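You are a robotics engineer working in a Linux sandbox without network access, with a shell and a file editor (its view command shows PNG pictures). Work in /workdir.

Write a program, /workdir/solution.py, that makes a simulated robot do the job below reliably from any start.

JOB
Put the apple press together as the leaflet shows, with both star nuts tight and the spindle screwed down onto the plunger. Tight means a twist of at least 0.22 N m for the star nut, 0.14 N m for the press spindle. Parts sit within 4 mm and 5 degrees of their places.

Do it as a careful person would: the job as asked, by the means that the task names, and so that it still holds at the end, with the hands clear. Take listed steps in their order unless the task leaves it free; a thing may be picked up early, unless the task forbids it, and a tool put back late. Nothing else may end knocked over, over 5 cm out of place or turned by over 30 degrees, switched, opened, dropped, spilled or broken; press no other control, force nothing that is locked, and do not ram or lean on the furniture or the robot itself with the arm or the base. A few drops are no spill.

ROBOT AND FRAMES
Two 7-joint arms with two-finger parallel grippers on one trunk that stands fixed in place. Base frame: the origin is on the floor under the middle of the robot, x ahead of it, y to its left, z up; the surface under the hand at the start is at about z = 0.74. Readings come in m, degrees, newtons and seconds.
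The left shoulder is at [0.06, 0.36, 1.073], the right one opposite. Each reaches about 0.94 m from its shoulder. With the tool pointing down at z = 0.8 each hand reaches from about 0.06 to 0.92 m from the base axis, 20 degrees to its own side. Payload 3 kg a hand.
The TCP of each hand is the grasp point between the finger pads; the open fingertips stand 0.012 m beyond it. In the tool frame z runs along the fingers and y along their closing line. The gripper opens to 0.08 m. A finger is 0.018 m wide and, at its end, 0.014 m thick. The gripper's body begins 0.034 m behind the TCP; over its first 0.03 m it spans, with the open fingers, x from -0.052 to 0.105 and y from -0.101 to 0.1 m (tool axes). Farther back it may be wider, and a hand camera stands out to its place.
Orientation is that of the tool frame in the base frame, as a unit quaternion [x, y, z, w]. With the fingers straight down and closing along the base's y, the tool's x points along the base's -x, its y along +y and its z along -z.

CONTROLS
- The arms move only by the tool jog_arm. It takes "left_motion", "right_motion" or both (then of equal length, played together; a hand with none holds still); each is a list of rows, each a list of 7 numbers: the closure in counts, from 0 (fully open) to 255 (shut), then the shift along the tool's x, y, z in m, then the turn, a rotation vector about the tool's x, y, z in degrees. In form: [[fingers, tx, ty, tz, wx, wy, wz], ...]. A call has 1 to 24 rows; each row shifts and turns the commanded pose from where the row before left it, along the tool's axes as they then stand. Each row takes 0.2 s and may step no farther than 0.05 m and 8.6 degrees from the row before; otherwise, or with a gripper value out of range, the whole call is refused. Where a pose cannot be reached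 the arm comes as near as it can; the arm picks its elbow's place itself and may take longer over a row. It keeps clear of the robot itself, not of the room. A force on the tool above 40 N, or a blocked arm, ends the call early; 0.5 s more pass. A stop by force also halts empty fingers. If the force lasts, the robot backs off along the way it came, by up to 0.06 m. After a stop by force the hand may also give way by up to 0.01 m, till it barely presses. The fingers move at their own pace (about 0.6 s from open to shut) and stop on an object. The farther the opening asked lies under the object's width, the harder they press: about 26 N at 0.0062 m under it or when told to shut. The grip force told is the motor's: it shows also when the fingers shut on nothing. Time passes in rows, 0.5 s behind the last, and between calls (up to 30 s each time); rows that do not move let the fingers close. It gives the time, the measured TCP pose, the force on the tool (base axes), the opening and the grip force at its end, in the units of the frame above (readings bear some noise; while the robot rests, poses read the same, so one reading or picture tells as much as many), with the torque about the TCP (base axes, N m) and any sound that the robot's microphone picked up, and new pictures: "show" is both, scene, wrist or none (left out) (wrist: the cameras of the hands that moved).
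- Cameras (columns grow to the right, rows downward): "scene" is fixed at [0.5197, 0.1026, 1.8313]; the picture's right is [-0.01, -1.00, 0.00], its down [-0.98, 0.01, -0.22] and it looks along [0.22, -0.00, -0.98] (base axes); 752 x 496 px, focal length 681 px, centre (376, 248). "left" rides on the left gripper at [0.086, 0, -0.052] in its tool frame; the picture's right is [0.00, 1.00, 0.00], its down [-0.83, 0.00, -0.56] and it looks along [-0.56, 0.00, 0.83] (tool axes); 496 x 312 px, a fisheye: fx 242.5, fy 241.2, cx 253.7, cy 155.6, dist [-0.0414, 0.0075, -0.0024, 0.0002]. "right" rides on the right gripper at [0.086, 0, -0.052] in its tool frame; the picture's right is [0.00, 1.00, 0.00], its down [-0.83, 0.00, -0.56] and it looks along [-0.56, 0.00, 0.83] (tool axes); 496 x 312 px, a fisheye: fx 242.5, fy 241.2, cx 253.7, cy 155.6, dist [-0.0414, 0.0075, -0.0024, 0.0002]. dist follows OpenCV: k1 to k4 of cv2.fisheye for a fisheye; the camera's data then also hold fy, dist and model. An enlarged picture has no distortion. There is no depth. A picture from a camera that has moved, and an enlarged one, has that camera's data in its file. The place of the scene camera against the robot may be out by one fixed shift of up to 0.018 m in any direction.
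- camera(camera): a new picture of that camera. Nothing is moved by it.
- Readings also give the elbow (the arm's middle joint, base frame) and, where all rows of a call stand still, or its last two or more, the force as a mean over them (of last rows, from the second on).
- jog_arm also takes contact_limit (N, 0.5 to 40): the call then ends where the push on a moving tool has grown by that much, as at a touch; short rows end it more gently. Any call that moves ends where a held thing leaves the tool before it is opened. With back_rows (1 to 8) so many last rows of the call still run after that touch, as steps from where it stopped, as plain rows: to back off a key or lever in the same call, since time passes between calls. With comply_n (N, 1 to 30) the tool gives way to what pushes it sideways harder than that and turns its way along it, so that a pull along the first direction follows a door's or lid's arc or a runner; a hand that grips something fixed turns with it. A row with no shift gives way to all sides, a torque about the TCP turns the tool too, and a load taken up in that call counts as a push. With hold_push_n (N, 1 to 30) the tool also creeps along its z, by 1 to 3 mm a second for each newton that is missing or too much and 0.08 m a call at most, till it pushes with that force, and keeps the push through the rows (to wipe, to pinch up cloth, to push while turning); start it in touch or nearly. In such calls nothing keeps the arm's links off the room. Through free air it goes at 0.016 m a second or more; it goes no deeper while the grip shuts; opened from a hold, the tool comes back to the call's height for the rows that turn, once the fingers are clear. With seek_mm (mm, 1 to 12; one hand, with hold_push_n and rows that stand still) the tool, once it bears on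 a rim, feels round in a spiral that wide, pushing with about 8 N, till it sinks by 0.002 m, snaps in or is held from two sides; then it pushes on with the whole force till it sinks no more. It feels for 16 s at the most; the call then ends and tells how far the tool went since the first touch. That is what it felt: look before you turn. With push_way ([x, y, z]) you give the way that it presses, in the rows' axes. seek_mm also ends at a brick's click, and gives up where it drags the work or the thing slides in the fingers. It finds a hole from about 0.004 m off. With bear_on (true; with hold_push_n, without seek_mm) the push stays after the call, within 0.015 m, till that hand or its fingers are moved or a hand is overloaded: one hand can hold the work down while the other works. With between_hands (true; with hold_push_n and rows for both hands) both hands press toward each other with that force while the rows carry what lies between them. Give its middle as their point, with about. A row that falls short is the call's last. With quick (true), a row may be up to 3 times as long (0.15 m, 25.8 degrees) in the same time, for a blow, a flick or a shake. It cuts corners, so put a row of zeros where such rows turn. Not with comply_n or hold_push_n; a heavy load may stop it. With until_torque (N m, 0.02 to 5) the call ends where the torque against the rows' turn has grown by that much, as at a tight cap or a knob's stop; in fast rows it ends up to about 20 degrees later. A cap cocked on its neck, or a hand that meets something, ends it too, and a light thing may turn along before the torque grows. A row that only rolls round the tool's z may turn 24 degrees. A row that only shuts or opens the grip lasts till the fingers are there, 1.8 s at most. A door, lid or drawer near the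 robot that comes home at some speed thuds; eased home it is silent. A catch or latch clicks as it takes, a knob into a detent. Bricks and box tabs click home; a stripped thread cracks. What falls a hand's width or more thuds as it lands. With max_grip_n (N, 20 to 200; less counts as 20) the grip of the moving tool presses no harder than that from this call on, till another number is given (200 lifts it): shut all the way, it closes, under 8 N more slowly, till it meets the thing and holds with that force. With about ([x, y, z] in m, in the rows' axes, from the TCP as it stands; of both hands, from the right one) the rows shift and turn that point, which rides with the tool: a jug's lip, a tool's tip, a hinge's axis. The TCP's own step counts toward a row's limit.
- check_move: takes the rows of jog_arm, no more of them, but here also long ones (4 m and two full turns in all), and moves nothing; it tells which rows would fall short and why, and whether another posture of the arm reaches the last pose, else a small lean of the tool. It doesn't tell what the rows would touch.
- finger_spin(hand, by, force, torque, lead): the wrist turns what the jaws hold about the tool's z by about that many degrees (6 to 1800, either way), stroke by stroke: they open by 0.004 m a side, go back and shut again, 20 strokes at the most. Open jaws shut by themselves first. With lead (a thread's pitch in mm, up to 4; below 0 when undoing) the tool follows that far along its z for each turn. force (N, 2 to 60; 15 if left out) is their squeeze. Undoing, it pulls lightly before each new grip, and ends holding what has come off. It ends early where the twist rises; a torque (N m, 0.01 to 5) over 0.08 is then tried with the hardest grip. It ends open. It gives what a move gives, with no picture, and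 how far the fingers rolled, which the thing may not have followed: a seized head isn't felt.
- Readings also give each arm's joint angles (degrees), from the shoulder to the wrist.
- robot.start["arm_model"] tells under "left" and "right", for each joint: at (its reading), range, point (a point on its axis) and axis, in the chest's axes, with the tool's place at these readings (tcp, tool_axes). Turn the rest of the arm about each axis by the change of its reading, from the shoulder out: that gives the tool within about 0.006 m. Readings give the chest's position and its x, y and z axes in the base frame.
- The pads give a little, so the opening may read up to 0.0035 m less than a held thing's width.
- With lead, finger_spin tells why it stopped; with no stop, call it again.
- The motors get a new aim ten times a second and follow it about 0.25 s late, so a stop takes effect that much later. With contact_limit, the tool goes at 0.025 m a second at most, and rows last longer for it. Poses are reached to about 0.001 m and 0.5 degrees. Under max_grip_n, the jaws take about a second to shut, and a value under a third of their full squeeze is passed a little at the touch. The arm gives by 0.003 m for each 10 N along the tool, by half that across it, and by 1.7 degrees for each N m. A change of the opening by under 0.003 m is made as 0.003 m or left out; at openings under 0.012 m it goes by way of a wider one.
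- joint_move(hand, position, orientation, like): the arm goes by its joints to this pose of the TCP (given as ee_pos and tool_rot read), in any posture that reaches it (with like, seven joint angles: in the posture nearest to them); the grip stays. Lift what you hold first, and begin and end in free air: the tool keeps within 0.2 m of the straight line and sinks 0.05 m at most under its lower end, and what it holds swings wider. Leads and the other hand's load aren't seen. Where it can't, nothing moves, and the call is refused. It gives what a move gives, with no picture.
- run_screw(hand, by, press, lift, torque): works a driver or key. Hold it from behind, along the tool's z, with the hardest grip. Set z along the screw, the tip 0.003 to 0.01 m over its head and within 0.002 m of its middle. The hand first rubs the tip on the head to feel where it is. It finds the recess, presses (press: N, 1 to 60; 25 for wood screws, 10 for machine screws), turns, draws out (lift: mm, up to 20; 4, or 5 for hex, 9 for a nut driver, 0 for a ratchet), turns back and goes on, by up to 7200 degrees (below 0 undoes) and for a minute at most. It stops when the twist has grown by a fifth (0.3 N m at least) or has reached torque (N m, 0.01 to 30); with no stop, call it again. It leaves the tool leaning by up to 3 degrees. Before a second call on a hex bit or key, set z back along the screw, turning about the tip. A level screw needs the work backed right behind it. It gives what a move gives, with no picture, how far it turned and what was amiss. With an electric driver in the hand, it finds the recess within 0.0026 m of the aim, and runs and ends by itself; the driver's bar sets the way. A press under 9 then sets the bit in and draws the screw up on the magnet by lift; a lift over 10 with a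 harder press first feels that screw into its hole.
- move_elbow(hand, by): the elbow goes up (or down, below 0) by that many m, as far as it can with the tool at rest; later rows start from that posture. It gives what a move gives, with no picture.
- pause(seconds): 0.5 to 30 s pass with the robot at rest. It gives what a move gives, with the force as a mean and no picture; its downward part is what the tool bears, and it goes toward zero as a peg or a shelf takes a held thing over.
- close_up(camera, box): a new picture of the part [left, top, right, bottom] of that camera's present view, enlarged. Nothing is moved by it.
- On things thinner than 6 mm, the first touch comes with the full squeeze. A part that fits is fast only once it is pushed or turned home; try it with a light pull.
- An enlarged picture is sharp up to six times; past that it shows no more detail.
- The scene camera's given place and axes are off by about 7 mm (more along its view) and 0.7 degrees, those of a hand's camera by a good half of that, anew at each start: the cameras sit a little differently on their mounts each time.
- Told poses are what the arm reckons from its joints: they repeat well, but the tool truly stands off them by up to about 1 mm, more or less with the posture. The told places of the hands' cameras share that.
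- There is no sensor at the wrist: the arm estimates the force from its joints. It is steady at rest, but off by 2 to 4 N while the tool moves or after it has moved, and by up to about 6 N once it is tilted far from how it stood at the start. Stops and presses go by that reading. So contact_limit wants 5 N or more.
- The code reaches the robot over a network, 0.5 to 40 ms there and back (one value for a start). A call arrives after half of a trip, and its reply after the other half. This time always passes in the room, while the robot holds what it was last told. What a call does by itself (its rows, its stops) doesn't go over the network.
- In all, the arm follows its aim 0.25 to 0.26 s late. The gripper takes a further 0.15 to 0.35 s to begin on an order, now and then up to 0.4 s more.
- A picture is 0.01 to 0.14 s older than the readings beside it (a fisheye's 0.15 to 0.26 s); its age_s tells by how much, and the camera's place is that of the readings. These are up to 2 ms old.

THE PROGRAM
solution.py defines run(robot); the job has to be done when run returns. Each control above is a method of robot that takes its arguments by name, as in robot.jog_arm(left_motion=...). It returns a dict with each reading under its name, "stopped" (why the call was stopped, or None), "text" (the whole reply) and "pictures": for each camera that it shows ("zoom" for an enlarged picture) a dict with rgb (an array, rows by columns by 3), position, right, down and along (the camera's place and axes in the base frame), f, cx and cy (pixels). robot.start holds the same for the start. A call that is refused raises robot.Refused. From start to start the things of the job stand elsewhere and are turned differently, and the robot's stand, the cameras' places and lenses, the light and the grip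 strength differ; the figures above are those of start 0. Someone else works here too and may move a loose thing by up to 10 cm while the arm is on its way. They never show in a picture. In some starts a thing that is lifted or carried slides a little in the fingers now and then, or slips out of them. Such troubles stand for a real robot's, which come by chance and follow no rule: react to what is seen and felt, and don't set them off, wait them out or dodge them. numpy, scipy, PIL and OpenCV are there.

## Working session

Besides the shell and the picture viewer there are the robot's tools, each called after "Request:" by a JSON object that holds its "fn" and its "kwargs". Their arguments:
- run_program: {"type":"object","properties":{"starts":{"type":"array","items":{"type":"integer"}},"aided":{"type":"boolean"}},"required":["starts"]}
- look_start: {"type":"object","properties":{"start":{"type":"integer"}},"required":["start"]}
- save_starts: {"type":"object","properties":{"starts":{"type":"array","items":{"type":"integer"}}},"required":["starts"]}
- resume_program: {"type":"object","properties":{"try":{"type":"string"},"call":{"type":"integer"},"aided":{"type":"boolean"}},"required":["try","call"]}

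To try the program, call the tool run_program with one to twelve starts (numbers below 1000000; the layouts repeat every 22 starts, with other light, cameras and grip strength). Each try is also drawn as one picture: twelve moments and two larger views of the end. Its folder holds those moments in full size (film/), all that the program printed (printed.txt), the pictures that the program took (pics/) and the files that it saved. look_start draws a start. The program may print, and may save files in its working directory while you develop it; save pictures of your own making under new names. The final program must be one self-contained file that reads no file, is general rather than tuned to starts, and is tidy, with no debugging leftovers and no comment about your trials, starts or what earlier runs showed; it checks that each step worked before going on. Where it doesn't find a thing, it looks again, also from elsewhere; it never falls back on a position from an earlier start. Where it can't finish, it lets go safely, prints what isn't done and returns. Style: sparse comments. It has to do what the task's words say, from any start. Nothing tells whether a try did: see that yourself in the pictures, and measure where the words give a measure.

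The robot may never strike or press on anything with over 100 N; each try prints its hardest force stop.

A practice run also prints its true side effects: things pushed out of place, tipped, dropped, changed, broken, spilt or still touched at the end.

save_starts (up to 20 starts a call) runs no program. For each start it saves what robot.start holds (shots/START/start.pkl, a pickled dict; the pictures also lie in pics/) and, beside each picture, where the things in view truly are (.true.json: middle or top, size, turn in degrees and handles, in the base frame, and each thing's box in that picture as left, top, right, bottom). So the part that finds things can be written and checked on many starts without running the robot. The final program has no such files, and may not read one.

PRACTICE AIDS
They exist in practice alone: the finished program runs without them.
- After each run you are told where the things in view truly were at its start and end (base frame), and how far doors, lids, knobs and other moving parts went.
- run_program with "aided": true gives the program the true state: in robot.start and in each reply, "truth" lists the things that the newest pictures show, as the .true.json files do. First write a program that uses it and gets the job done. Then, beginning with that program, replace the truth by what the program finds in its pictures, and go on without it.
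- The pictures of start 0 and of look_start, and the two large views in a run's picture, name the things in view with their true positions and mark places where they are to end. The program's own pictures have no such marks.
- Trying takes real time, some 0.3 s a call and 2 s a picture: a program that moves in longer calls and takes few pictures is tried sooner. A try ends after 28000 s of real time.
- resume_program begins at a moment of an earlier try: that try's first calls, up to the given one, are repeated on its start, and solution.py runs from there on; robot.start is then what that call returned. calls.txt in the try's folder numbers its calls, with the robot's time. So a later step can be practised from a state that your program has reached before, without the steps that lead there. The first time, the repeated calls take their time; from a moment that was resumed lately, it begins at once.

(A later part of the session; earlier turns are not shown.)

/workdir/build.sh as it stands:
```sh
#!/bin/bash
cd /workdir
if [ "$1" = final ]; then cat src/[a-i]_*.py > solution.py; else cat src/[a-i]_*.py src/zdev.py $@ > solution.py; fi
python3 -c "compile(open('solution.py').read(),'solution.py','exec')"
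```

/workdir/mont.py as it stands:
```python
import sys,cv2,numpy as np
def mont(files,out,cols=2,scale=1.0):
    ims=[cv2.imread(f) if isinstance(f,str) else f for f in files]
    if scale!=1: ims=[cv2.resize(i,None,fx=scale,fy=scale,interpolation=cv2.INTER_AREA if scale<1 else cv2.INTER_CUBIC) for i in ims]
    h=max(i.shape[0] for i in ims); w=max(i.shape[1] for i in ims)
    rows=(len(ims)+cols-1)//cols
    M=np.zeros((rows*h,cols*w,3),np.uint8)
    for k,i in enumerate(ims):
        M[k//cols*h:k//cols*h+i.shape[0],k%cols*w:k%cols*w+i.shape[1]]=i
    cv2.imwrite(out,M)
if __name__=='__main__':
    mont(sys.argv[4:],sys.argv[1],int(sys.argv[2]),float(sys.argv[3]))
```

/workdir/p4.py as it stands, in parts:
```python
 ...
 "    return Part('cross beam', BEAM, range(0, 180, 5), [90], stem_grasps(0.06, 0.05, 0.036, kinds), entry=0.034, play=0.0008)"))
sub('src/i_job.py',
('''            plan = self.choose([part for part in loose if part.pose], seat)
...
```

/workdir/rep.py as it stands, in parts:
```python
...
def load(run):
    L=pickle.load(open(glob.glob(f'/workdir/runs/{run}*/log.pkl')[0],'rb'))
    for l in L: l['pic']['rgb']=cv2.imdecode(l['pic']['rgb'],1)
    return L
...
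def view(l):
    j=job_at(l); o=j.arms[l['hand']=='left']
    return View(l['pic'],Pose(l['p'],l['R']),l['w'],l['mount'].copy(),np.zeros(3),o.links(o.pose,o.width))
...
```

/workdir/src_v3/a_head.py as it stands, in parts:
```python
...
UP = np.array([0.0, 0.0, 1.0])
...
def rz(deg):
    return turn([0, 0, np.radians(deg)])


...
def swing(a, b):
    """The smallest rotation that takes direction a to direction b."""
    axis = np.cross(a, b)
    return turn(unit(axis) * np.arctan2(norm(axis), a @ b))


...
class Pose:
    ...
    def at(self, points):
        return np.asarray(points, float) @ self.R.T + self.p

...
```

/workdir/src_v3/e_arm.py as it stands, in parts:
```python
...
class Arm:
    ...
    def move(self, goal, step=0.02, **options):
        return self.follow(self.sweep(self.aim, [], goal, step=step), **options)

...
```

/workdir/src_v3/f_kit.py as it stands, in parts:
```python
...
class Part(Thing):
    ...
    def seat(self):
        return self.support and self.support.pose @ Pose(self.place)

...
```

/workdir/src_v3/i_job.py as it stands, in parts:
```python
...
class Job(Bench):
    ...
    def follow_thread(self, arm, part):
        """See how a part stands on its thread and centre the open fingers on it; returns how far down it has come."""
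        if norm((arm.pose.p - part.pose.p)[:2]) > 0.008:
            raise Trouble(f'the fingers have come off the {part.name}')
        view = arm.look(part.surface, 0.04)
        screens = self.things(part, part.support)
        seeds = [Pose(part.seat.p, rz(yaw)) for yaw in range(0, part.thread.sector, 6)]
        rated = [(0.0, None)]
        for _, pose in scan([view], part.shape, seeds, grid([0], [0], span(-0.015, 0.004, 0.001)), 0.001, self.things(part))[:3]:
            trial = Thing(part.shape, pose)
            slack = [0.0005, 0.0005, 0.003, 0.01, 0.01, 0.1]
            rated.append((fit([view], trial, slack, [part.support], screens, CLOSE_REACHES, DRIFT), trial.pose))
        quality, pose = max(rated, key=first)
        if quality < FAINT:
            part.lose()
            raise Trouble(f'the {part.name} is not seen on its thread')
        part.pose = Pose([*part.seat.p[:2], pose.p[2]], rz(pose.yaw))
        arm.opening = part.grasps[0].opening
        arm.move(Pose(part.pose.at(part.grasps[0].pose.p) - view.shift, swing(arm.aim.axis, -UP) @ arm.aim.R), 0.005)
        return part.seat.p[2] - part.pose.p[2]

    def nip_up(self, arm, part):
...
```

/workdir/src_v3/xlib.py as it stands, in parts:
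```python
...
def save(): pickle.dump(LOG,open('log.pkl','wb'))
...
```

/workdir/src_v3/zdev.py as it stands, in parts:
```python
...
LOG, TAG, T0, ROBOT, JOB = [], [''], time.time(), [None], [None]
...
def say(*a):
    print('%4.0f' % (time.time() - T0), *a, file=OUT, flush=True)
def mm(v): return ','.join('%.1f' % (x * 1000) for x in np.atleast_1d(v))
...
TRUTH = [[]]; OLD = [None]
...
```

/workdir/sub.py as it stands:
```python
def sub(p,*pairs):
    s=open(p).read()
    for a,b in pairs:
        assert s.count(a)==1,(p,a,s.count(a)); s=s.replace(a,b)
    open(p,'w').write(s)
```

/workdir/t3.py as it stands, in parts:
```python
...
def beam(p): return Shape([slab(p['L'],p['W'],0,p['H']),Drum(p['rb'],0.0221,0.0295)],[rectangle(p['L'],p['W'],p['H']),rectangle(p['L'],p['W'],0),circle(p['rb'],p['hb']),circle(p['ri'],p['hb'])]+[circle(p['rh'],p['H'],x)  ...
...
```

```bash
cd /workdir && cat > src/zcreep.py <<'EOF'


# ---- dev only: where the rods' ends truly are after each step of the fastening
def rods():
    T = [t for t in TRUTH[0] if t['name'] in ('spacer tube', 'star nut', 'cross beam') and t['centre'][2] > 0.8 and abs(t['centre'][0] - 0.77) < 0.015 and t['centre'][1] > -0.01]
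    return ' '.join(f"{t['name'][-4:]}({t['centre'][0] * 1000:.0f},{t['centre'][1] * 1000:.0f};{t['yaw']:.0f})" for t in sorted(T, key=lambda t: (t['name'], t['centre'][1])))
def watched(cls, name):
    f = getattr(cls, name)
    def g(self, *a, **k):
        r = f(self, *a, **k)
        arm = self if cls is Arm else a[0] if isinstance(a[0], Arm) else a[0].arm
        if JOB[0].beam.seated or name == 'insert':
            L = ROBOT[0].last
            say('@@', name, arm.side, mm(arm.pose.p), rods(), 'F', L.get(arm.side + '_ft_force'), 'M', L.get(arm.side + '_moment'))
        return r
    setattr(cls, name, g)
for c, n in ((Arm, 'spin'), (Arm, 'wrench'), (Job, 'insert'), (Job, 'follow_thread'), (Job, 'come_to')): watched(c, n)
EOF
./build.sh src/zcreep.py
```

```text
(no output)
```

Request:
{"fn": "run_program", "kwargs": {"starts": [167,169,160], "aided": true}}

```text
start 167: the program ran to its end; ended at 1365 s after 672 calls; force stops 0; side effects: none; picture: runs/057_start167/film.png
truly, at the start (base frame, m): juice dish middle [0.629, 0.349, 0.755], turned -95.0 degrees; slatted cage middle [0.795, 0.538, 0.782], turned -81.0 degrees; press plunger middle [0.802, 0.393, 0.798], turned -109.0 degrees; spacer tube middle [0.817, -0.148, 0.851], turned -79.0 degrees; spacer tube middle [0.83, -0.212, 0.851], turned -79.0 degrees; cross beam middle [0.576, -0.055, 0.755], turned -83.0 degrees; star nut middle [0.673, -0.053, 0.751], turned -84.0 degrees; star nut middle [0.727, -0.217, 0.751], turned -82.0 degrees; press spindle middle [0.846, -0.296, 0.792], turned -79.0 degrees; peg block middle [0.832, -0.222, 0.78], turned -79.0 degrees; apple press base middle [0.77, 0.11, 0.832], turned -90.0 degrees
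truly, at the end (base frame, m): juice dish middle [0.77, 0.11, 0.772], turned -143.0 degrees; slatted cage middle [0.771, 0.11, 0.803], turned -98.0 degrees; press plunger middle [0.77, 0.11, 0.824], turned -124.0 degrees; spacer tube middle [0.768, 0.007, 0.823], turned -60.0 degrees; spacer tube middle [0.77, 0.212, 0.823], turned -90.0 degrees; cross beam middle [0.768, 0.109, 0.905], turned -90.0 degrees; star nut middle [0.77, 0.213, 0.923], turned -95.0 degrees; star nut middle [0.769, 0.007, 0.923], turned -95.0 degrees; press spindle middle [0.768, 0.109, 0.93], turned -32.0 degrees

start 169: the program ran to its end; ended at 1429 s after 705 calls; force stops 0; side effects: none; picture: runs/057_start169/film.png
truly, at the start (base frame, m): juice dish middle [0.661, 0.332, 0.755], turned -90.0 degrees; slatted cage middle [0.83, 0.504, 0.782], turned -70.0 degrees; press plunger middle [0.838, 0.333, 0.798], turned -111.0 degrees; spacer tube middle [0.865, -0.102, 0.851], turned -111.0 degrees; spacer tube middle [0.842, -0.163, 0.851], turned -111.0 degrees; cross beam middle [0.631, -0.194, 0.755], turned -95.0 degrees; star nut middle [0.698, -0.141, 0.751], turned -104.0 degrees; star nut middle [0.707, -0.249, 0.751], turned -91.0 degrees; press spindle middle [0.813, -0.243, 0.792], turned -111.0 degrees; peg block middle [0.839, -0.173, 0.78], turned -111.0 degrees; apple press base middle [0.77, 0.11, 0.832], turned -90.0 degrees
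truly, at the end (base frame, m): juice dish middle [0.77, 0.111, 0.772], turned -133.0 degrees; slatted cage middle [0.769, 0.11, 0.803], turned -94.0 degrees; press plunger middle [0.77, 0.11, 0.824], turned 174.0 degrees; spacer tube middle [0.768, 0.006, 0.823], turned -105.0 degrees; spacer tube middle [0.77, 0.213, 0.823], turned -97.0 degrees; cross beam middle [0.77, 0.109, 0.905], turned -90.0 degrees; star nut middle [0.77, 0.213, 0.923], turned -111.0 degrees; star nut middle [0.769, 0.007, 0.923], turned -95.0 degrees; press spindle middle [0.77, 0.109, 0.93], turned -92.0 degrees
trouble: the star nut slipped out of the left hand

start 160: the program ran to its end; ended at 1486 s after 765 calls; force stops 0; side effects: none; picture: runs/057_start160/film.png
truly, at the start (base frame, m): juice dish middle [0.66, 0.35, 0.755], turned -90.0 degrees; slatted cage middle [0.807, 0.542, 0.782], turned -63.0 degrees; press plunger middle [0.836, 0.385, 0.798], turned -81.0 degrees; spacer tube middle [0.87, -0.159, 0.851], turned -115.0 degrees; spacer tube middle [0.843, -0.218, 0.851], turned -115.0 degrees; cross beam middle [0.609, -0.125, 0.755], turned -107.0 degrees; star nut middle [0.788, -0.072, 0.751], turned -128.0 degrees; star nut middle [0.719, -0.126, 0.751], turned -97.0 degrees; press spindle middle [0.807, -0.295, 0.792], turned -115.0 degrees; apple press base middle [0.77, 0.11, 0.832], turned -90.0 degrees
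truly, at the end (base frame, m): juice dish middle [0.77, 0.11, 0.772], turned -146.0 degrees; slatted cage middle [0.771, 0.11, 0.803], turned -96.0 degrees; press plunger middle [0.77, 0.109, 0.824], turned -66.0 degrees; spacer tube middle [0.769, 0.214, 0.823], turned -28.0 degrees; spacer tube middle [0.77, 0.007, 0.823], turned -86.0 degrees; cross beam middle [0.769, 0.11, 0.905], turned -90.0 degrees; star nut middle [0.77, 0.007, 0.923], turned 178.0 degrees; star nut middle [0.77, 0.213, 0.923], turned -118.0 degrees; press spindle middle [0.769, 0.11, 0.93], turned -86.0 degrees
trouble: the spacer tube has slid to the fingertips
```

```bash
cd /workdir && for s in 167 169 160; do echo == $s; grep -E "@@ (spin|wrench|insert)" runs/057_start$s/dev.txt | tail -n 21 | cut -c8-200; done
```

```text
== 167
 insert left 771.6,108.9,913.5  F None M None
 insert right 746.1,188.7,931.1 tube(770,212;-90) F None M None
 insert right 745.9,-7.2,940.2 tube(770,7;-60) tube(770,212;-90) F None M None
 insert left 769.6,109.2,954.1 beam(769,109;-90) tube(770,7;-60) tube(770,212;-90) F None M None
 insert left 770.0,213.7,967.8 beam(769,109;-90) tube(770,7;-60) tube(770,212;-90)  nut(770,213;-60) F None M None
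 spin left 770.2,212.9,932.4 beam(769,109;-90) tube(770,7;-60) tube(770,212;-90)  nut(770,213;-60) F [1.6, -0.9, 0.1] M [0.08, 0.24, -0.02]
 spin left 770.1,212.8,929.6 beam(769,109;-90) tube(770,7;-60) tube(770,212;-90)  nut(770,213;-60) F [2.8, -1.2, 1.0] M [0.18, 0.31, 0.0]
 spin left 770.4,212.1,926.4 beam(769,109;-90) tube(770,7;-60) tube(770,212;-90)  nut(770,213;-61) F [-1.0, -1.6, 3.2] M [0.18, -0.1, -0.16]
 spin left 770.3,212.9,926.8 beam(769,109;-90) tube(770,7;-60) tube(770,212;-90)  nut(770,213;-78) F [0.9, -0.5, 1.8] M [-0.06, 0.11, 0.13]
 wrench left 770.2,213.1,926.7 beam(769,109;-90) tube(770,7;-60) tube(769,212;-90)  nut(770,213;-95) F [0.9, -0.8, 0.1] M [0.15, 0.17, -0.17]
 insert right 764.7,1.9,969.8 beam(769,109;-90) tube(770,7;-60) tube(769,212;-90)  nut(770,7;-60)  nut(770,213;-95) F None M None
 spin left 769.3,6.9,934.1 beam(769,109;-90) tube(769,7;-60) tube(769,212;-90)  nut(769,7;-63)  nut(770,213;-95) F [1.1, 0.8, -0.8] M [0.01, 0.15, -0.12]
 spin left 769.3,7.4,931.0 beam(769,109;-90) tube(769,7;-60) tube(769,212;-90)  nut(769,7;-63)  nut(770,213;-95) F [1.5, -1.7, 1.2] M [0.09, 0.2, 0.01]
 spin left 768.9,6.5,927.7 beam(768,109;-90) tube(768,7;-60) tube(769,212;-90)  nut(769,7;-64)  nut(770,213;-95) F [1.6, -0.3, 1.5] M [0.0, 0.17, -0.08]
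 spin left 768.9,7.3,926.6 beam(768,109;-90) tube(768,7;-60) tube(769,212;-90)  nut(769,7;-77)  nut(770,213;-95) F [-0.8, 0.2, 0.0] M [-0.03, -0.1, -0.04]
 wrench left 769.0,7.5,926.2 beam(768,109;-90) tube(768,7;-60) tube(769,212;-90)  nut(769,7;-95)  nut(770,213;-95) F [0.4, -0.7, -0.2] M [0.03, 0.11, -0.01]
 insert right 751.2,98.8,1020.1 beam(768,109;-90) tube(768,7;-60) tube(769,212;-90)  nut(769,7;-95)  nut(770,213;-95) F None M None
 spin left 769.0,108.2,976.3 beam(768,109;-90) tube(768,7;-60) tube(769,212;-90)  nut(769,7;-95)  nut(770,213;-95) F [1.6, 0.9, 0.9] M [0.06, 0.22, 0.02]
 spin left 768.7,108.4,973.4 beam(768,109;-90) tube(768,7;-60) tube(769,212;-90)  nut(769,7;-95)  nut(770,213;-95) F [1.5, -0.4, 0.6] M [-0.1, 0.12, -0.11]
 spin left 768.4,108.6,970.1 beam(768,109;-90) tube(768,7;-60) tube(769,212;-90)  nut(769,7;-95)  nut(770,213;-95) F [0.0, -0.8, 0.3] M [0.04, 0.0, -0.06]
 wrench left 770.0,109.7,969.0 beam(768,109;-90) tube(768,7;-60) tube(770,212;-90)  nut(769,7;-95)  nut(770,213;-95) F [1.4, -0.3, 0.3] M [0.06, 0.09, 0.03]
== 169
 insert left 770.3,108.4,912.7  F None M None
 insert right 745.2,188.0,933.0 tube(771,213;-96) F None M None
 insert right 747.8,-5.2,940.8 tube(770,7;-105) tube(771,213;-96) F None M None
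 insert left 771.0,108.7,953.4 beam(771,110;-90) tube(770,7;-105) tube(771,213;-96) F None M None
 insert left 753.2,216.6,963.8 beam(771,110;-90) tube(770,7;-105) tube(770,213;-96)  nut(770,213;-75) F None M None
 spin left 769.5,212.7,934.0 beam(771,110;-90) tube(770,7;-105) tube(770,213;-96)  nut(770,213;-74) F [0.5, 2.1, 1.9] M [-0.42, -0.1, -0.11]
 spin left 769.7,212.7,927.9 beam(771,110;-90) tube(770,7;-105) tube(770,213;-96)  nut(770,213;-74) F [-1.6, -0.4, 0.5] M [0.05, -0.49, 0.05]
 spin left 769.6,212.4,926.8 beam(771,110;-90) tube(770,7;-105) tube(770,213;-96)  nut(770,213;-75) F [-1.7, 0.4, -0.4] M [-0.1, -0.21, -0.08]
 spin left 769.5,212.4,925.0 beam(771,110;-90) tube(770,7;-105) tube(770,213;-96)  nut(770,213;-95) F [-2.1, 0.0, -0.6] M [-0.06, -0.2, -0.14]
 wrench left 769.0,214.1,926.3 beam(770,110;-90) tube(770,7;-105) tube(770,213;-96)  nut(770,213;-111) F [-1.1, -0.2, 1.1] M [-0.19, -0.22, -0.2]
 insert right 764.1,0.4,969.5 beam(770,110;-90) tube(770,7;-105) tube(770,213;-96)  nut(770,7;-60)  nut(770,213;-111) F None M None
 spin left 769.6,7.1,932.3 beam(770,110;-90) tube(770,7;-105) tube(770,213;-96)  nut(770,7;-60)  nut(770,213;-111) F [-1.2, 0.6, 1.9] M [-0.2, -0.46, -0.17]
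 spin left 769.2,6.8,929.8 beam(770,110;-90) tube(769,7;-105) tube(770,213;-96)  nut(770,7;-61)  nut(770,213;-111) F [0.2, 0.6, 1.1] M [-0.25, -0.15, -0.11]
 spin left 769.0,7.3,925.8 beam(770,110;-90) tube(769,7;-105) tube(770,213;-96)  nut(770,7;-62)  nut(770,213;-111) F [-1.7, 0.4, 2.2] M [-0.13, -0.3, -0.07]
 spin left 769.2,7.5,925.3 beam(770,109;-90) tube(769,7;-105) tube(770,213;-96)  nut(770,7;-78)  nut(770,213;-111) F [-1.7, 0.2, 1.4] M [-0.09, -0.25, -0.16]
 wrench left 768.7,7.4,925.4 beam(770,109;-90) tube(768,6;-105) tube(770,213;-97)  nut(769,7;-95)  nut(770,213;-111) F [-3.3, 1.2, 2.2] M [-0.31, -0.46, -0.06]
 insert right 754.1,99.9,1022.7 beam(770,109;-90) tube(768,6;-105) tube(770,213;-97)  nut(769,7;-95)  nut(770,213;-111) F None M None
 spin left 769.5,109.1,976.5 beam(770,109;-90) tube(768,6;-105) tube(770,213;-97)  nut(769,7;-95)  nut(770,213;-111) F [0.2, -1.1, 0.6] M [-0.08, -0.08, -0.24]
 spin left 769.4,108.9,972.7 beam(770,109;-90) tube(768,6;-105) tube(770,213;-97)  nut(769,7;-95)  nut(770,213;-111) F [0.0, -0.1, 2.6] M [-0.09, -0.1, -0.19]
 spin left 769.6,109.0,968.4 beam(770,109;-90) tube(768,6;-105) tube(770,213;-97)  nut(769,7;-95)  nut(770,213;-111) F [-2.7, 1.2, 1.2] M [-0.37, -0.51, -0.15]
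 wrench left 769.2,109.6,968.2 beam(770,109;-90) tube(768,6;-105) tube(770,213;-97)  nut(769,7;-95)  nut(770,213;-111) F [-0.1, 0.6, 1.0] M [-0.18, -0.14, -0.13]
== 160
 insert right 745.0,187.5,928.7 tube(770,214;-28) F None M None
 insert right 748.2,-5.2,939.8 tube(770,7;-86) tube(770,214;-28) F None M None
 insert left 769.0,109.4,949.7 beam(769,110;-90) tube(770,7;-86) tube(770,214;-28) F None M None
 insert left 761.2,215.4,967.4 beam(769,110;-90) tube(770,7;-86) tube(770,214;-28)  nut(770,213;-90) F None M None
 spin left 770.0,212.8,932.1 beam(769,110;-90) tube(770,7;-86) tube(770,214;-28)  nut(770,213;-89) F [0.9, 0.5, 0.4] M [-0.13, 0.17, -0.09]
 spin left 769.7,213.4,927.9 beam(769,110;-90) tube(770,7;-86) tube(770,214;-28)  nut(770,213;-90) F [-1.2, 1.5, 0.0] M [-0.16, -0.04, -0.11]
 spin left 770.1,213.0,926.5 beam(769,110;-90) tube(770,7;-86) tube(770,214;-28)  nut(770,213;-90) F [1.0, 0.6, -0.7] M [-0.23, 0.05, -0.1]
 spin left 769.9,212.9,925.5 beam(769,110;-90) tube(770,7;-85) tube(769,214;-28)  nut(770,213;-101) F [0.7, 0.4, -0.5] M [-0.06, 0.04, -0.13]
 wrench left 769.8,212.6,925.3 beam(769,110;-90) tube(770,7;-85) tube(769,214;-28)  nut(769,213;-118) F [-0.3, -0.4, 0.0] M [0.09, -0.02, -0.08]
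 insert left 748.1,7.0,965.1 beam(769,110;-90) tube(770,7;-85) tube(769,214;-28)  nut(770,7;-150)  nut(769,213;-118) F None M None
 spin left 769.9,6.8,932.1 beam(769,110;-90) tube(770,7;-85) tube(769,214;-28)  nut(770,7;-150)  nut(769,213;-118) F [0.7, 0.6, -1.6] M [-0.04, 0.0, -0.1]
 spin left 769.9,6.6,929.4 beam(769,110;-90) tube(770,7;-85) tube(769,214;-28)  nut(770,7;-151)  nut(769,213;-118) F [1.4, -0.5, 1.0] M [0.14, 0.26, 0.03]
 spin left 769.9,7.0,924.9 beam(769,110;-90) tube(770,7;-86) tube(769,214;-28)  nut(770,7;-152)  nut(769,213;-118) F [-0.6, 1.6, -1.3] M [-0.13, -0.06, -0.06]
 spin left 769.8,6.9,926.3 beam(769,110;-90) tube(770,7;-86) tube(769,214;-28)  nut(770,7;-167)  nut(769,213;-118) F [0.2, 0.8, -1.2] M [-0.1, 0.09, -0.11]
 wrench left 770.1,8.0,926.3 beam(769,110;-90) tube(770,7;-86) tube(769,214;-28)  nut(770,7;177)  nut(769,213;-118) F [0.0, -0.2, 0.2] M [0.08, -0.04, -0.09]
 insert right 750.6,100.5,1019.8 beam(769,110;-90) tube(770,7;-85) tube(769,214;-28)  nut(770,7;177)  nut(769,213;-118) F None M None
 spin left 768.9,110.0,975.2 beam(769,110;-90) tube(770,7;-85) tube(769,214;-28)  nut(770,7;178)  nut(769,213;-118) F [0.5, 0.7, -0.7] M [-0.02, 0.11, 0.01]
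 spin left 769.0,110.3,970.2 beam(769,110;-90) tube(770,7;-85) tube(769,214;-28)  nut(770,7;178)  nut(769,213;-118) F [2.5, -0.3, 0.1] M [0.11, 0.38, 0.01]
 spin left 769.2,109.4,968.5 beam(769,110;-90) tube(770,7;-85) tube(769,214;-28)  nut(770,7;178)  nut(769,213;-118) F [1.3, -0.2, 0.5] M [0.12, 0.09, -0.07]
 spin left 768.8,110.8,968.6 beam(769,110;-90) tube(770,7;-86) tube(769,214;-28)  nut(770,7;178)  nut(770,213;-118) F [1.3, 1.0, 1.1] M [-0.22, 0.08, -0.08]
 wrench left 768.8,110.1,967.7 beam(769,110;-90) tube(770,7;-86) tube(769,214;-28)  nut(770,7;178)  nut(770,213;-118) F [-0.1, 0.8, -0.7] M [-0.14, 0.01, -0.14]
```

```bash
cd /workdir/runs && for d in 055_start1* 056_start1*; do echo $d $(grep -E "finger_spin" $d/calls.txt | awk '{printf "%s ", $1}'); done; sed -n 560,650p 056_start167/calls.txt | awk '{printf "%s:%s:%s ", $1,$2,substr($4,1,5)}'
```

```text
055_start151 568 572 576 580 652 656 660 664 736 740 744
055_start152 532 536 540 544 617 621 625 629 707 711 715
055_start153 513 517 521 525 600 604 608 612 718 722 726 730
055_start154 478 482 486 490 559 563 567 571 642 646 650
055_start155 473 477 481 485 556 560 564 568 646 650 654
055_start156 560 564 568 572 681 685 689 693 773 777 781 785
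055_start157 538 542 546 550 619 623 627 631 708 712 716
055_start158 464 468 472 476 549 553 557 561 631 635 639
055_start159 457 461 465 469 555 559 563 567 656 660 664 668
055_start160 573 577 581 585 654 658 662 666 751 755 759 763
055_start161 518 522 526 530 605 609 613 617 693 697 701
056_start162 535 539 543 547 622 626 630 634 714 718 722
056_start163 516 520 524 528 682 686 690 694 772 776 780
056_start164 463 467 471 475 564 568 572 576 662 666 670 674
056_start165 576 580 584 588 702 706 710 714 788 792 796 800
056_start166 476 480 484 488 569 573 577 581 653 657 661
056_start167 503 507 511 515 587 591 595 599 686 690 694
056_start168 510 514 518 522 600 604 608 612 685 689 693 697
056_start169 505 509 513 517 639 643 680 684 755 759 763
056_start170 482 486 490 494 584 588 592 596 685 689 693
056_start171 482 486 490 494 566 570 574 578 689 693 697
056_start172 477 481 485 489 563 567 571 575 650 654 658
560:888.6:pause 561:888.6:close 562:888.6:check 563:890.1:jog_a 564:891.2:jog_a 565:892.4:jog_a 566:893.5:jog_a 567:894.6:jog_a 568:895.7:jog_a 569:897.4:jog_a 570:898.7:jog_a 571:899.8:jog_a 572:901.8:jog_a 573:903.5:jog_a 574:904.6:pause 575:904.6:close 576:904.6:close 577:904.8:check 578:909.3:jog_a 579:909.3:check 580:912.4:jog_a 581:913.5:pause 582:913.5:close 583:914.6:jog_a 584:917.0:jog_a 585:918.0:pause 586:918.1:close 587:973.4:finge 588:974.5:pause 589:974.5:close 590:975.9:jog_a 591:1030.5:finge 592:1031.6:pause 593:1031.6:close 594:1033.0:jog_a 595:1088.3:finge 596:1089.4:pause 597:1089.4:close 598:1090.8:jog_a 599:1105.5:finge 600:1106.6:pause 601:1106.6:close 602:1108.1:jog_a 603:1109.5:jog_a 604:1111.2:jog_a 605:1113.2:jog_a 606:1115.0:jog_a 607:1116.1:pause 608:1116.1:close 609:1117.5:jog_a 610:1119.2:jog_a 611:1120.7:jog_a 612:1123.0:jog_a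 613:1124.9:jog_a 614:1126.0:pause 615:1126.0:close 616:1127.4:jog_a 617:1128.7:jog_a 618:1130.4:jog_a 619:1132.7:jog_a 620:1134.4:jog_a 621:1135.5:pause 622:1135.5:close 623:1136.9:jog_a 624:1138.6:jog_a 625:1138.7:check 626:1143.6:jog_a 627:1143.6:check 628:1146.9:jog_a 629:1148.0:pause 630:1148.0:close 631:1149.1:pause 632:1149.1:close 633:1149.2:close 634:1149.2:close 635:1149.5:check 636:1152.0:jog_a 637:1153.1:pause 638:1154.2:jog_a 639:1154.2:check 640:1154.2:check 641:1157.9:jog_a 642:1159.0:pause 643:1159.0:close 644:1160.2:jog_a 645:1162.9:jog_a 646:1164.0:pause 647:1164.0:close 648:1164.0:check 649:1165.5:jog_a 650:1168.8:jog_a 
```

```bash
cd /workdir && cat > t49.py <<'EOF'
import glob,re
for d in sorted(glob.glob('runs/05[05-7]_start*')+glob.glob('runs/04[89]_start*')):
    L=[l.split() for l in open(d+'/calls.txt')]; L=[l for l in L if l and l[0].isdigit()]
    names=[l[3] for l in L]; out=[]
    for i,n in enumerate(names):
        if n=='finger_spin':
            j=i+1
            while j<len(names) and names[j] not in ('finger_spin','check_move'): j+=1
            looks=sum(n=='close_up' for n in names[i:j])
            out.append('%.0fs'%(float(L[i][1])-float(L[i-1][1]))+('' if j<len(names) and names[j]=='finger_spin' else ' nips %d |'%(looks-1)))
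    if any(re.search('nips [^1]',o) for o in out): print(d[5:],' '.join(out))
EOF
python3 t49.py; ls runs/056_start169/pics | sed -n 125,165p | tr '\n' ' '
```

```text
048_start113 53s 54s 54s 13s nips 1 | 53s 53s 54s 15s nips 3 | 51s 51s 51s 12s nips 1 |
048_start119 52s 51s 51s 12s nips 3 | 51s 52s 51s 12s nips 3 | 50s 49s 56s nips 1 |
049_start123 53s 53s 53s 13s nips 3 | 53s 53s 54s 14s nips 2 | 51s 51s 58s nips 1 |
049_start126 53s 53s 53s 14s nips 3 | 52s 52s 52s 13s nips 3 | 51s 51s 51s 12s nips 1 |
050_start137 52s 54s 52s 14s nips 1 | 53s 52s 53s 14s nips 3 | 52s 52s 51s 12s nips 1 |
050_start142 53s 53s 53s 13s nips 1 | 53s 53s 53s 14s nips 3 | 51s 52s 59s nips 1 |
055_start159 51s 51s 51s 12s nips 3 | 51s 51s 52s 12s nips 3 | 50s 50s 50s 12s nips 1 |
055_start160 54s 53s 53s 14s nips 1 | 54s 53s 54s 14s nips 3 | 52s 52s 52s 13s nips 1 |
056_start164 53s 53s 53s 15s nips 3 | 53s 54s 53s 13s nips 3 | 51s 52s 51s 13s nips 1 |
056_start166 52s 52s 53s 13s nips 3 | 52s 53s 53s 13s nips 1 | 51s 51s 58s nips 1 |
056_start167 55s 56s 55s 14s nips 1 | 55s 55s 55s 15s nips 3 | 54s 54s 61s nips 1 |
056_start169 54s 54s 55s 14s nips 1 | 54s 55s nips 0 | 54s 14s nips 1 | 53s 53s 60s nips 1 |
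056_start170 51s 51s 50s 13s nips 3 | 51s 51s 51s 13s nips 3 | 50s 50s 56s nips 1 |
310_zoom.json 310_zoom.png 317_zoom.json 317_zoom.png 321_zoom.json 321_zoom.png 328_zoom.json 328_zoom.png 335_zoom.json 335_zoom.png 337_zoom.json 337_zoom.png 338_zoom.json 338_zoom.png 351_zoom.json 351_zoom.png 352_zoom.json 352_zoom.png 353_zoom.json 353_zoom.png 360_zoom.json 360_zoom.png 362_zoom.json 362_zoom.png 363_zoom.json 363_zoom.png 364_zoom.json 364_zoom.png 371_zoom.json 371_zoom.png 375_zoom.json 375_zoom.png 381_zoom.json 381_zoom.png 389_zoom.json 389_zoom.png 391_zoom.json 391_zoom.png 392_zoom.json 392_zoom.png 404_zoom.json 
```

```bash
cd /workdir && for s in 167 169 160; do grep -E "@@ (come_to|follow)" runs/057_start$s/dev.txt | grep -E "come_to.*(92|93|97|98)[0-9]\.|follow" | awk '{printf "%s %s | ", substr($3,1,4), $5}'; echo; done; python3 - <<'EOF'
import glob,json,re
from PIL import Image
import numpy as np
def sel(run,lo,hi):
    L=[l.split() for l in open(f'runs/{run}/calls.txt')]; L=[l for l in L if l and l[0].isdigit()]
    ups=[int(l[0]) for l in L if l[3]=='close_up']
    f=sorted(glob.glob(f'runs/{run}/pics/*_zoom.png'),key=lambda p:int(re.findall(r'(\d+)_zoom',p)[0]))
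    assert len(f)==len(ups),(len(f),len(ups))
    return [(c,p) for c,p in zip(ups,f) if lo<=c<=hi]
ims=sel('056_start169',636,646)+sel('056_start169',679,696)+sel('056_start167',586,624)
W=275; M=Image.new('RGB',(4*W,4*W))
for i,(c,p) in enumerate(ims[:16]):
    j=json.load(open(p[:-4]+'.json')); print(c,np.round(np.array(j['position'])*1000,1),end='; ')
    M.paste(Image.open(p).convert('RGB').resize((W,W)),((i%4)*W,(i//4)*W))
M.save('v/a.png')
EOF
```

```text
come 770.9,213.5,935.3 | foll 770.1,212.8,932.5 | foll 771.0,213.6,929.6 | foll 770.2,212.7,926.9 | foll 770.3,212.9,926.9 | foll 770.2,213.1,926.7 | come 770.2,7.5,935.8 | foll 770.3,7.8,932.7 | foll 770.0,8.2,929.7 | foll 769.6,7.5,926.4 | foll 769.7,8.1,926.6 | foll 769.0,7.5,926.1 | come 768.0,108.5,979.7 | foll 768.9,110.4,976.3 | foll 769.1,110.1,973.1 | foll 768.9,109.6,969.1 | foll 769.4,110.1,969.2 | 
come 768.6,213.1,935.8 | foll 769.3,212.1,931.1 | foll 769.5,212.4,928.2 | foll 769.8,212.4,924.7 | foll 769.2,213.6,926.3 | foll 768.4,213.0,925.3 | come 769.4,7.0,934.3 | foll 769.5,7.3,932.3 | foll 768.7,7.0,928.5 | foll 769.1,7.4,925.4 | foll 769.2,7.5,925.4 | foll 768.7,7.3,926.5 | come 769.4,108.7,979.6 | foll 769.2,109.9,975.3 | foll 769.5,109.6,971.6 | foll 769.3,110.1,968.3 | foll 769.2,109.6,968.2 | 
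come 770.0,213.2,935.5 | foll 770.0,212.7,931.6 | foll 770.4,212.2,929.0 | foll 769.8,212.2,925.4 | foll 769.9,213.1,925.4 | foll 769.8,212.6,925.3 | come 769.6,7.6,935.6 | foll 769.9,6.8,932.1 | foll 769.7,7.6,928.7 | foll 769.7,6.9,926.4 | foll 770.2,8.2,926.4 | foll 770.1,8.0,926.3 | come 768.9,109.1,979.0 | foll 768.8,110.0,975.2 | foll 768.8,110.3,971.7 | foll 768.7,110.3,968.2 | foll 768.5,110.0,967.5 | foll 769.0,110.1,968.9 | 
637 [748.5  90.6 987.9]; 641 [752.   89.4 985.2]; 645 [749.5  90.2 981. ]; 679 [771.6  91.6 980.6]; 682 [773.8  90.  980.1]; 686 [795.6  86.5 977.7]; 693 [793.3  88.1 977.8]; 586 [746.5  90.5 988.6]; 589 [746.5  90.2 986. ]; 593 [745.6  90.2 981.7]; 597 [746.5  90.1 980. ]; 601 [770.   93.3 978.4]; 608 [787.8  89.6 974.2]; 615 [798.6  87.6 978.3]; 622 [825.3  75.1 979.9]; 
```

View /workdir/v/a.png

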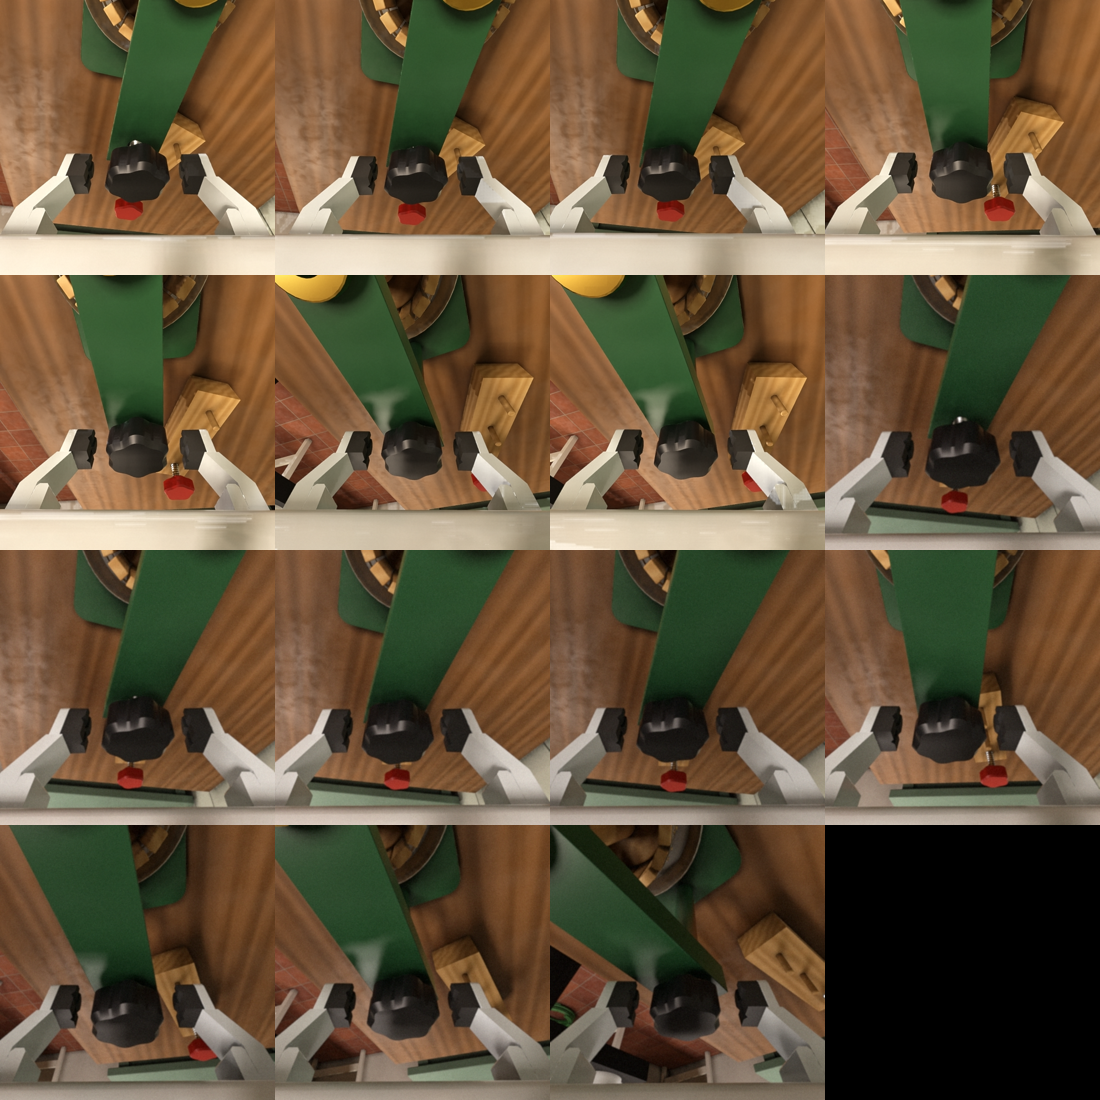

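```bash
cd /workdir && cat > t50.py <<'EOF'
import glob,re,numpy as np
rows=[]
for f in sorted(glob.glob('runs/049_*/dev.txt')+glob.glob('runs/050_*/dev.txt')+glob.glob('runs/057_*/dev.txt')):
    seq=[]
    for l in open(f):
        m=re.search(r'follow_thread (star nut|spindle) \(([\d.]+),([\d.-]+),([\d.]+)\).* yaw ([\d.-]+) tool ([\d.]+),([\d.-]+),([\d.]+) q([\d.,]+)',l)
        if m: seq.append((m[1],round(float(m[3])/100),float(m[4]),float(m[6]),float(m[7]),float(m[8]),max(map(float,m[9].split(',')))))
    for key in dict.fromkeys(s[:2] for s in seq):
        S=np.array([s[2:] for s in seq if s[:2]==key])
        if key[0]=='star nut':
            d=921-S[:,0]; want=np.minimum(3*np.arange(1,len(S)+1),9)
            rows.append((np.abs(d-want).max(),np.ptp(S[:,1]),np.ptp(S[:,2]),S[:,3].min(),f[5:17],key[1],np.round(d,1).tolist(),S[:,4].min()))
R=np.array([r[:4] for r in rows]); print(len(R),np.percentile(R,[50,90,100],axis=0).round(1), R[:,3].min())
for r in sorted(rows,reverse=True)[:8]: print(np.round(r[:4],1),*r[4:])
EOF
python3 t50.py; cat rep.py | head -50; sed -n 95,225p src/d_vision.py
```

```text
52 [[9.000e-01 9.000e-01 8.000e-01 9.257e+02]
 [1.400e+00 1.400e+00 1.300e+00 9.263e+02]
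 [1.700e+00 2.700e+00 1.800e+00 9.267e+02]] 924.7
[  1.7   1.4   1.5 924.7] 057_start169 2 [4.5, 7.7, 10.5, 9.0, 9.9] 0.65
[1.600e+00 1.000e+00 9.000e-01 9.247e+02] 049_start125 2 [4.5, 7.5, 10.6, 10.2, 10.3] 0.53
[1.500e+00 9.000e-01 1.300e+00 9.249e+02] 050_start134 2 [4.3, 7.2, 10.3, 10.2, 10.5] 0.53
[1.400e+00 1.200e+00 5.000e-01 9.255e+02] 050_start129 2 [4.2, 7.2, 10.4, 10.3, 10.3] 0.51
[1.400e+00 9.000e-01 5.000e-01 9.253e+02] 049_start130 2 [4.4, 7.4, 10.3, 10.4, 10.4] 0.51
[1.400e+00 8.000e-01 6.000e-01 9.254e+02] 050_start134 0 [4.1, 7.0, 10.0, 10.3, 10.4] 0.62
[  1.3   1.    1.1 925.2] 050_start136 2 [4.3, 7.3, 10.1, 10.1, 10.1] 0.59
[1.300e+00 9.000e-01 9.000e-01 9.253e+02] 050_start129 0 [4.3, 7.0, 10.0, 10.3, 10.1] 0.6
# offline replay helpers
import glob,pickle,sys,time
for f in sorted(glob.glob('/workdir/src/[a-i]_*.py')): exec(compile(open(f).read(),f,'exec'))
from mont import mont
np.set_printoptions(precision=4,suppress=True,linewidth=200)
def mm(v): return ','.join('%.1f' % (x * 1000) for x in np.atleast_1d(v))
class Robot:
    def __init__(s): s.start=pickle.load(open('/workdir/shots/0/start.pkl','rb'))
def load(run):
    L=pickle.load(open(glob.glob(f'/workdir/runs/{run}*/log.pkl')[0],'rb'))
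    for l in L: l['pic']['rgb']=cv2.imdecode(l['pic']['rgb'],1)
    return L
def job_at(l):
    j=Job(Robot())
    for t,(n,p) in zip((j.base,j.block,j.leaflet,*j.parts),l['things']): t.pose=p and Pose(*p)
    for a,(p,R,w) in zip(j.arms,l['arms']): a.pose=a.aim=Pose(p,R); a.width=w
    return j
def view(l):
    j=job_at(l); o=j.arms[l['hand']=='left']
    return View(l['pic'],Pose(l['p'],l['R']),l['w'],l['mount'].copy(),np.zeros(3),o.links(o.pose,o.width))
def draw(view,things,screens=(),scale=1):
    im=np.clip(view.rgb[...,::-1],0,255).astype(np.uint8).copy()
    if scale!=1: im=cv2.resize(im,None,fx=scale,fy=scale,interpolation=cv2.INTER_CUBIC)
    for t in things:
        E=view.contours(t,[o for o in list(things)+list(screens) if o is not t])
        for u in (view.project(t.pose.at(E[:,:3]))+0.5)*scale-0.5:
            cv2.circle(im,(int(round(u[0]*16)),int(round(u[1]*16))),14,(255,255,0),-1,cv2.LINE_AA,4)
    return im
if __name__=='__main__':
    L=load(sys.argv[1]); ims=[]
    for i in map(int,sys.argv[2:]):
        l=L[i]; j=job_at(L[min(i+1,len(L)-1)] if 0 else l); v=view(l)
        im=draw(v,j.things(j.leaflet)); cv2.putText(im,f"{i} {l['tag']} {l['hand']}",(5,15),0,0.5,(255,255,255),1); ims.append(im)
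    mont(ims,'/workdir/v/a.png',min(len(ims),3),1 if len(ims)<=6 else 0.7)
        return self.maps[radius]

    def coloured(self, colour):
        if colour not in self.maps:
            r, g, b = np.log(self.rgb + 5).transpose(2, 0, 1)
            self.maps[colour] = (COLOURS[colour](r - g, g - b, np.exp(g - np.median(g))) & self.within).ravel()
        return self.maps[colour]

    def tint(self, shape, pose, shifts=np.zeros((1, 3))):
        """For each shift, the share of the shape's spots that have its colour."""
        at = self.pixels(pose.at(shape.spots), shifts)
        return self.coloured(shape.colour)[at].sum(1) / np.maximum(self.within.ravel()[at].sum(1), len(shape.spots) / 3)


def saturate(step):
    return step ** 2 / (step ** 2 + 6)


def balance(normals):
    """Weights by which the few edges across a long thing count as much as the many along it."""
    spread = normals.T @ normals / len(normals) + 0.05 * np.eye(normals.shape[1])
    weights = (normals @ np.linalg.inv(spread) * normals).sum(1)
    return weights / weights.mean()


def fit(views, thing, slack, marks=(), screens=(), reaches=(8, 5, 3, 2), drift=0.0, mounts=False):
    """Move a thing till its edges lie on those in the views; returns how well they do (0 to 1).

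    slack holds the expected errors of its pose (three shifts, three turns). The arms' reckoning may drift
    against the marks, which are things of known pose. With mounts, the cameras' corrections are found too.
    """
    pose_change = np.zeros(6)
    unknowns = [(pose_change, slack)] + [(v.shift, [drift] * 3) for v in views if drift]
    unknowns += [(v.mount, [0.004] * 3 + [0.007] * 3) for v in views if mounts]
    unknowns = list({id(u[0]): u for u in unknowns}.values())
    starts = dict(zip([id(u[0]) for u in unknowns], np.cumsum([0] + [len(u[0]) for u in unknowns])))
    spread = np.concatenate([u[1] for u in unknowns]) + 1e-9
    seen, quality = {}, 0.0
    for reach in np.repeat(reaches, 2):
        rows, errors, weights, own = [], [], [], []
        for view in views:
            for body in [thing, *marks] + [view.fingers] * (mounts and int(reach) < 7):
                key = view, body, reach > 3
                if key not in seen:
                    seen[key] = view.contours(body, [t for t in (thing, *marks, *screens) if t is not body])
                if not len(seen[key]):
                    continue
                P = body.pose.at(seen[key][:, :3]) + view.shift * (body is view.fingers)
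                error, weight, gain = view.match(P, seen[key][:, 3:] @ body.pose.R.T, reach)
                J = np.zeros((len(P), len(spread)))
                if body is thing:
                    J[:, :6] = np.hstack([gain, np.cross(P - body.pose.p, gain)])
                    own.append(weight * (abs(error) < 1.8) * balance(unit(gain)))
                if drift and body is not view.fingers:
                    J[:, starts[id(view.shift)] + np.arange(3)] = -gain
                if mounts:
                    lever = np.cross(P - view.camera.p, gain)
                    J[:, starts[id(view.mount)] + np.arange(6)] = -np.hstack([gain @ view.tool.R, lever @ view.tool.R])
                rows.append(J * spread)
                errors.append(error)
                weights.append(weight)
        if sum(map(len, own)) < 12:
            return 0.0
        quality = np.concatenate(own).mean()
        J, error, weight = np.vstack(rows), np.concatenate(errors), np.concatenate(weights)
        sofar = np.concatenate([u[0] for u in unknowns]) / spread
        step = np.zeros(len(spread))
        for _ in range(5):
            w = 0.3 * weight / (1 + ((error - J @ step) / (0.6 * reach)) ** 2) ** 2
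            step = np.linalg.solve(J.T * w @ J + np.eye(len(step)), J.T @ (w * error) - sofar)
        step *= spread
        thing.pose = Pose(thing.pose.p + step[:3], turn(step[3:6]) @ thing.pose.R)
        for values, _ in unknowns:
            values += step[starts[id(values)]:][:len(values)]
    return quality


def scan(views, shape, seeds, shifts, tolerance, screens=()):
    """For each seed pose, the shift that suits the views best; as (score, pose), best first."""
    def tints(seed, tried):
        return np.max([v.tint(shape, seed, tried) for v in views], 0) if shape.colour else np.ones(len(tried))

    found = []
    for seed in seeds:
        if len(shifts) > 200 and tints(seed, shifts[::7]).max() < 0.3:
            continue
        tint = tints(seed, shifts)
        kept = shifts[tint > 0.4]
        if not len(kept):
            continue
        middle = kept.mean(0)
        total, count = 0.0, 0
        for view in views:
            E = view.contours(Thing(shape, seed.moved(middle)), screens, 110)
            if len(E) < 12:
                continue
            P = seed.at(E[:, :3])
            normal = view.normals(P + middle, E[:, 3:] @ seed.R.T)[1]
            direction = np.rint(np.arctan2(normal[:, 1], normal[:, 0]) * 12 / np.pi).astype(int) % 12
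            radius = tolerance * view.f / norm(P.mean(0) + middle - view.camera.p)
            maps = view.edges_near(min(RADII, key=lambda r: abs(r - radius)))
            total = total + maps[view.pixels(P, kept) + np.int32(direction * view.within.size)] @ np.float32(balance(normal))
            count += len(E)
        if count:
            score = total / (count + 15) + 0.2 * tint[tint > 0.4]
            found.append((score.max(), seed.moved(kept[score.argmax()])))
    return sorted(found, key=first, reverse=True)


def exposure(views, thing, screens):
    """The largest share of a thing's edges that one of the views can show."""
    return max(len(v.contours(thing, screens)) / len(thing.shape.contours(thing.pose.local(v.camera.p))) for v in views)


def rate(views, thing, slack, screens=(), **options):
    """Fit a thing and tell how sure that is, from its edges, its colour and how much of it shows."""
    for view in views:
        view.shift[:] = 0
    quality = fit(views, thing, slack, screens=screens, **options) * min(1.0, exposure(views, thing, screens) / 0.25)
    if thing.shape.colour:
        quality *= min(1.0, 0.3 + max(v.tint(thing.shape, thing.pose)[0] for v in views))
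    return quality


def recognise(views, shape, seeds, shifts, tolerance, slack, screens=(), tries=5):
    """The best fitting pose around the seeds, as (quality, pose)."""
    rated = [(0.0, None)]
    for _, pose in scan(views, shape, seeds, shifts, tolerance, screens)[:tries]:
        thing = Thing(shape, pose)
        rated.append((rate(views, thing, slack, screens), thing.pose))
    return max(rated, key=first)
```

```bash
cd /workdir && python3 - <<'EOF'
from sub import sub
sub('src/i_job.py',
('''"""See how a part stands on its thread and centre the open fingers on it; returns how far down it has come."""''',
 '''"""See how a part stands on its thread and set the open fingers about it; returns how far down it has come."""'''),
("""        part.pose = Pose([*part.seat.p[:2], pose.p[2]], rz(pose.yaw))
        arm.opening = part.grasps[0].opening
        arm.move(Pose(part.pose.at(part.grasps[0].pose.p) - view.shift, swing(arm.aim.axis, -UP) @ arm.aim.R), 0.005)
        return part.seat.p[2] - part.pose.p[2]
""","""        depth, grasp = part.seat.p[2] - pose.p[2], part.grasps[0]
        part.pose = Pose(part.seat.p - UP * min(depth, part.thread.travel), rz(pose.yaw))
        # The hand keeps to the seat's axis: each grip draws the loose base toward the hand.
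        arm.opening = grasp.opening
        arm.move(Pose(part.pose.at(grasp.pose.p), swing(arm.aim.axis, -UP) @ arm.aim.R), 0.005)
        return depth
"""))
EOF
./build.sh src/zcreep.py; grep -n "def follow_thread" -A 24 src/i_job.py
```

```text
305:    def follow_thread(self, arm, part):
306-        """See how a part stands on its thread and set the open fingers about it; returns how far down it has come."""
307-        if norm((arm.pose.p - part.pose.p)[:2]) > 0.008:
308-            raise Trouble(f'the fingers have come off the {part.name}')
309-        view = arm.look(part.surface, 0.04)
310-        screens = self.things(part, part.support)
311-        seeds = [Pose(part.seat.p, rz(yaw)) for yaw in range(0, part.thread.sector, 6)]
312-        rated = [(0.0, None)]
313-        for _, pose in scan([view], part.shape, seeds, grid([0], [0], span(-0.015, 0.004, 0.001)), 0.001, self.things(part))[:3]:
314-            trial = Thing(part.shape, pose)
315-            slack = [0.0005, 0.0005, 0.003, 0.01, 0.01, 0.1]
316-            rated.append((fit([view], trial, slack, [part.support], screens, CLOSE_REACHES, DRIFT), trial.pose))
317-        quality, pose = max(rated, key=first)
318-        if quality < FAINT:
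319-            part.lose()
320-            raise Trouble(f'the {part.name} is not seen on its thread')
321-        depth, grasp = part.seat.p[2] - pose.p[2], part.grasps[0]
322-        part.pose = Pose(part.seat.p - UP * min(depth, part.thread.travel), rz(pose.yaw))
323-        # The hand keeps to the seat's axis: each grip draws the loose base toward the hand.
324-        arm.opening = grasp.opening
325-        arm.move(Pose(part.pose.at(grasp.pose.p), swing(arm.aim.axis, -UP) @ arm.aim.R), 0.005)
326-        return depth
327-
328-    def nip_up(self, arm, part):
329-        """Turn a firm knob a little further, with the pads on the flanks of its lobes, unless they keep slipping."""
```

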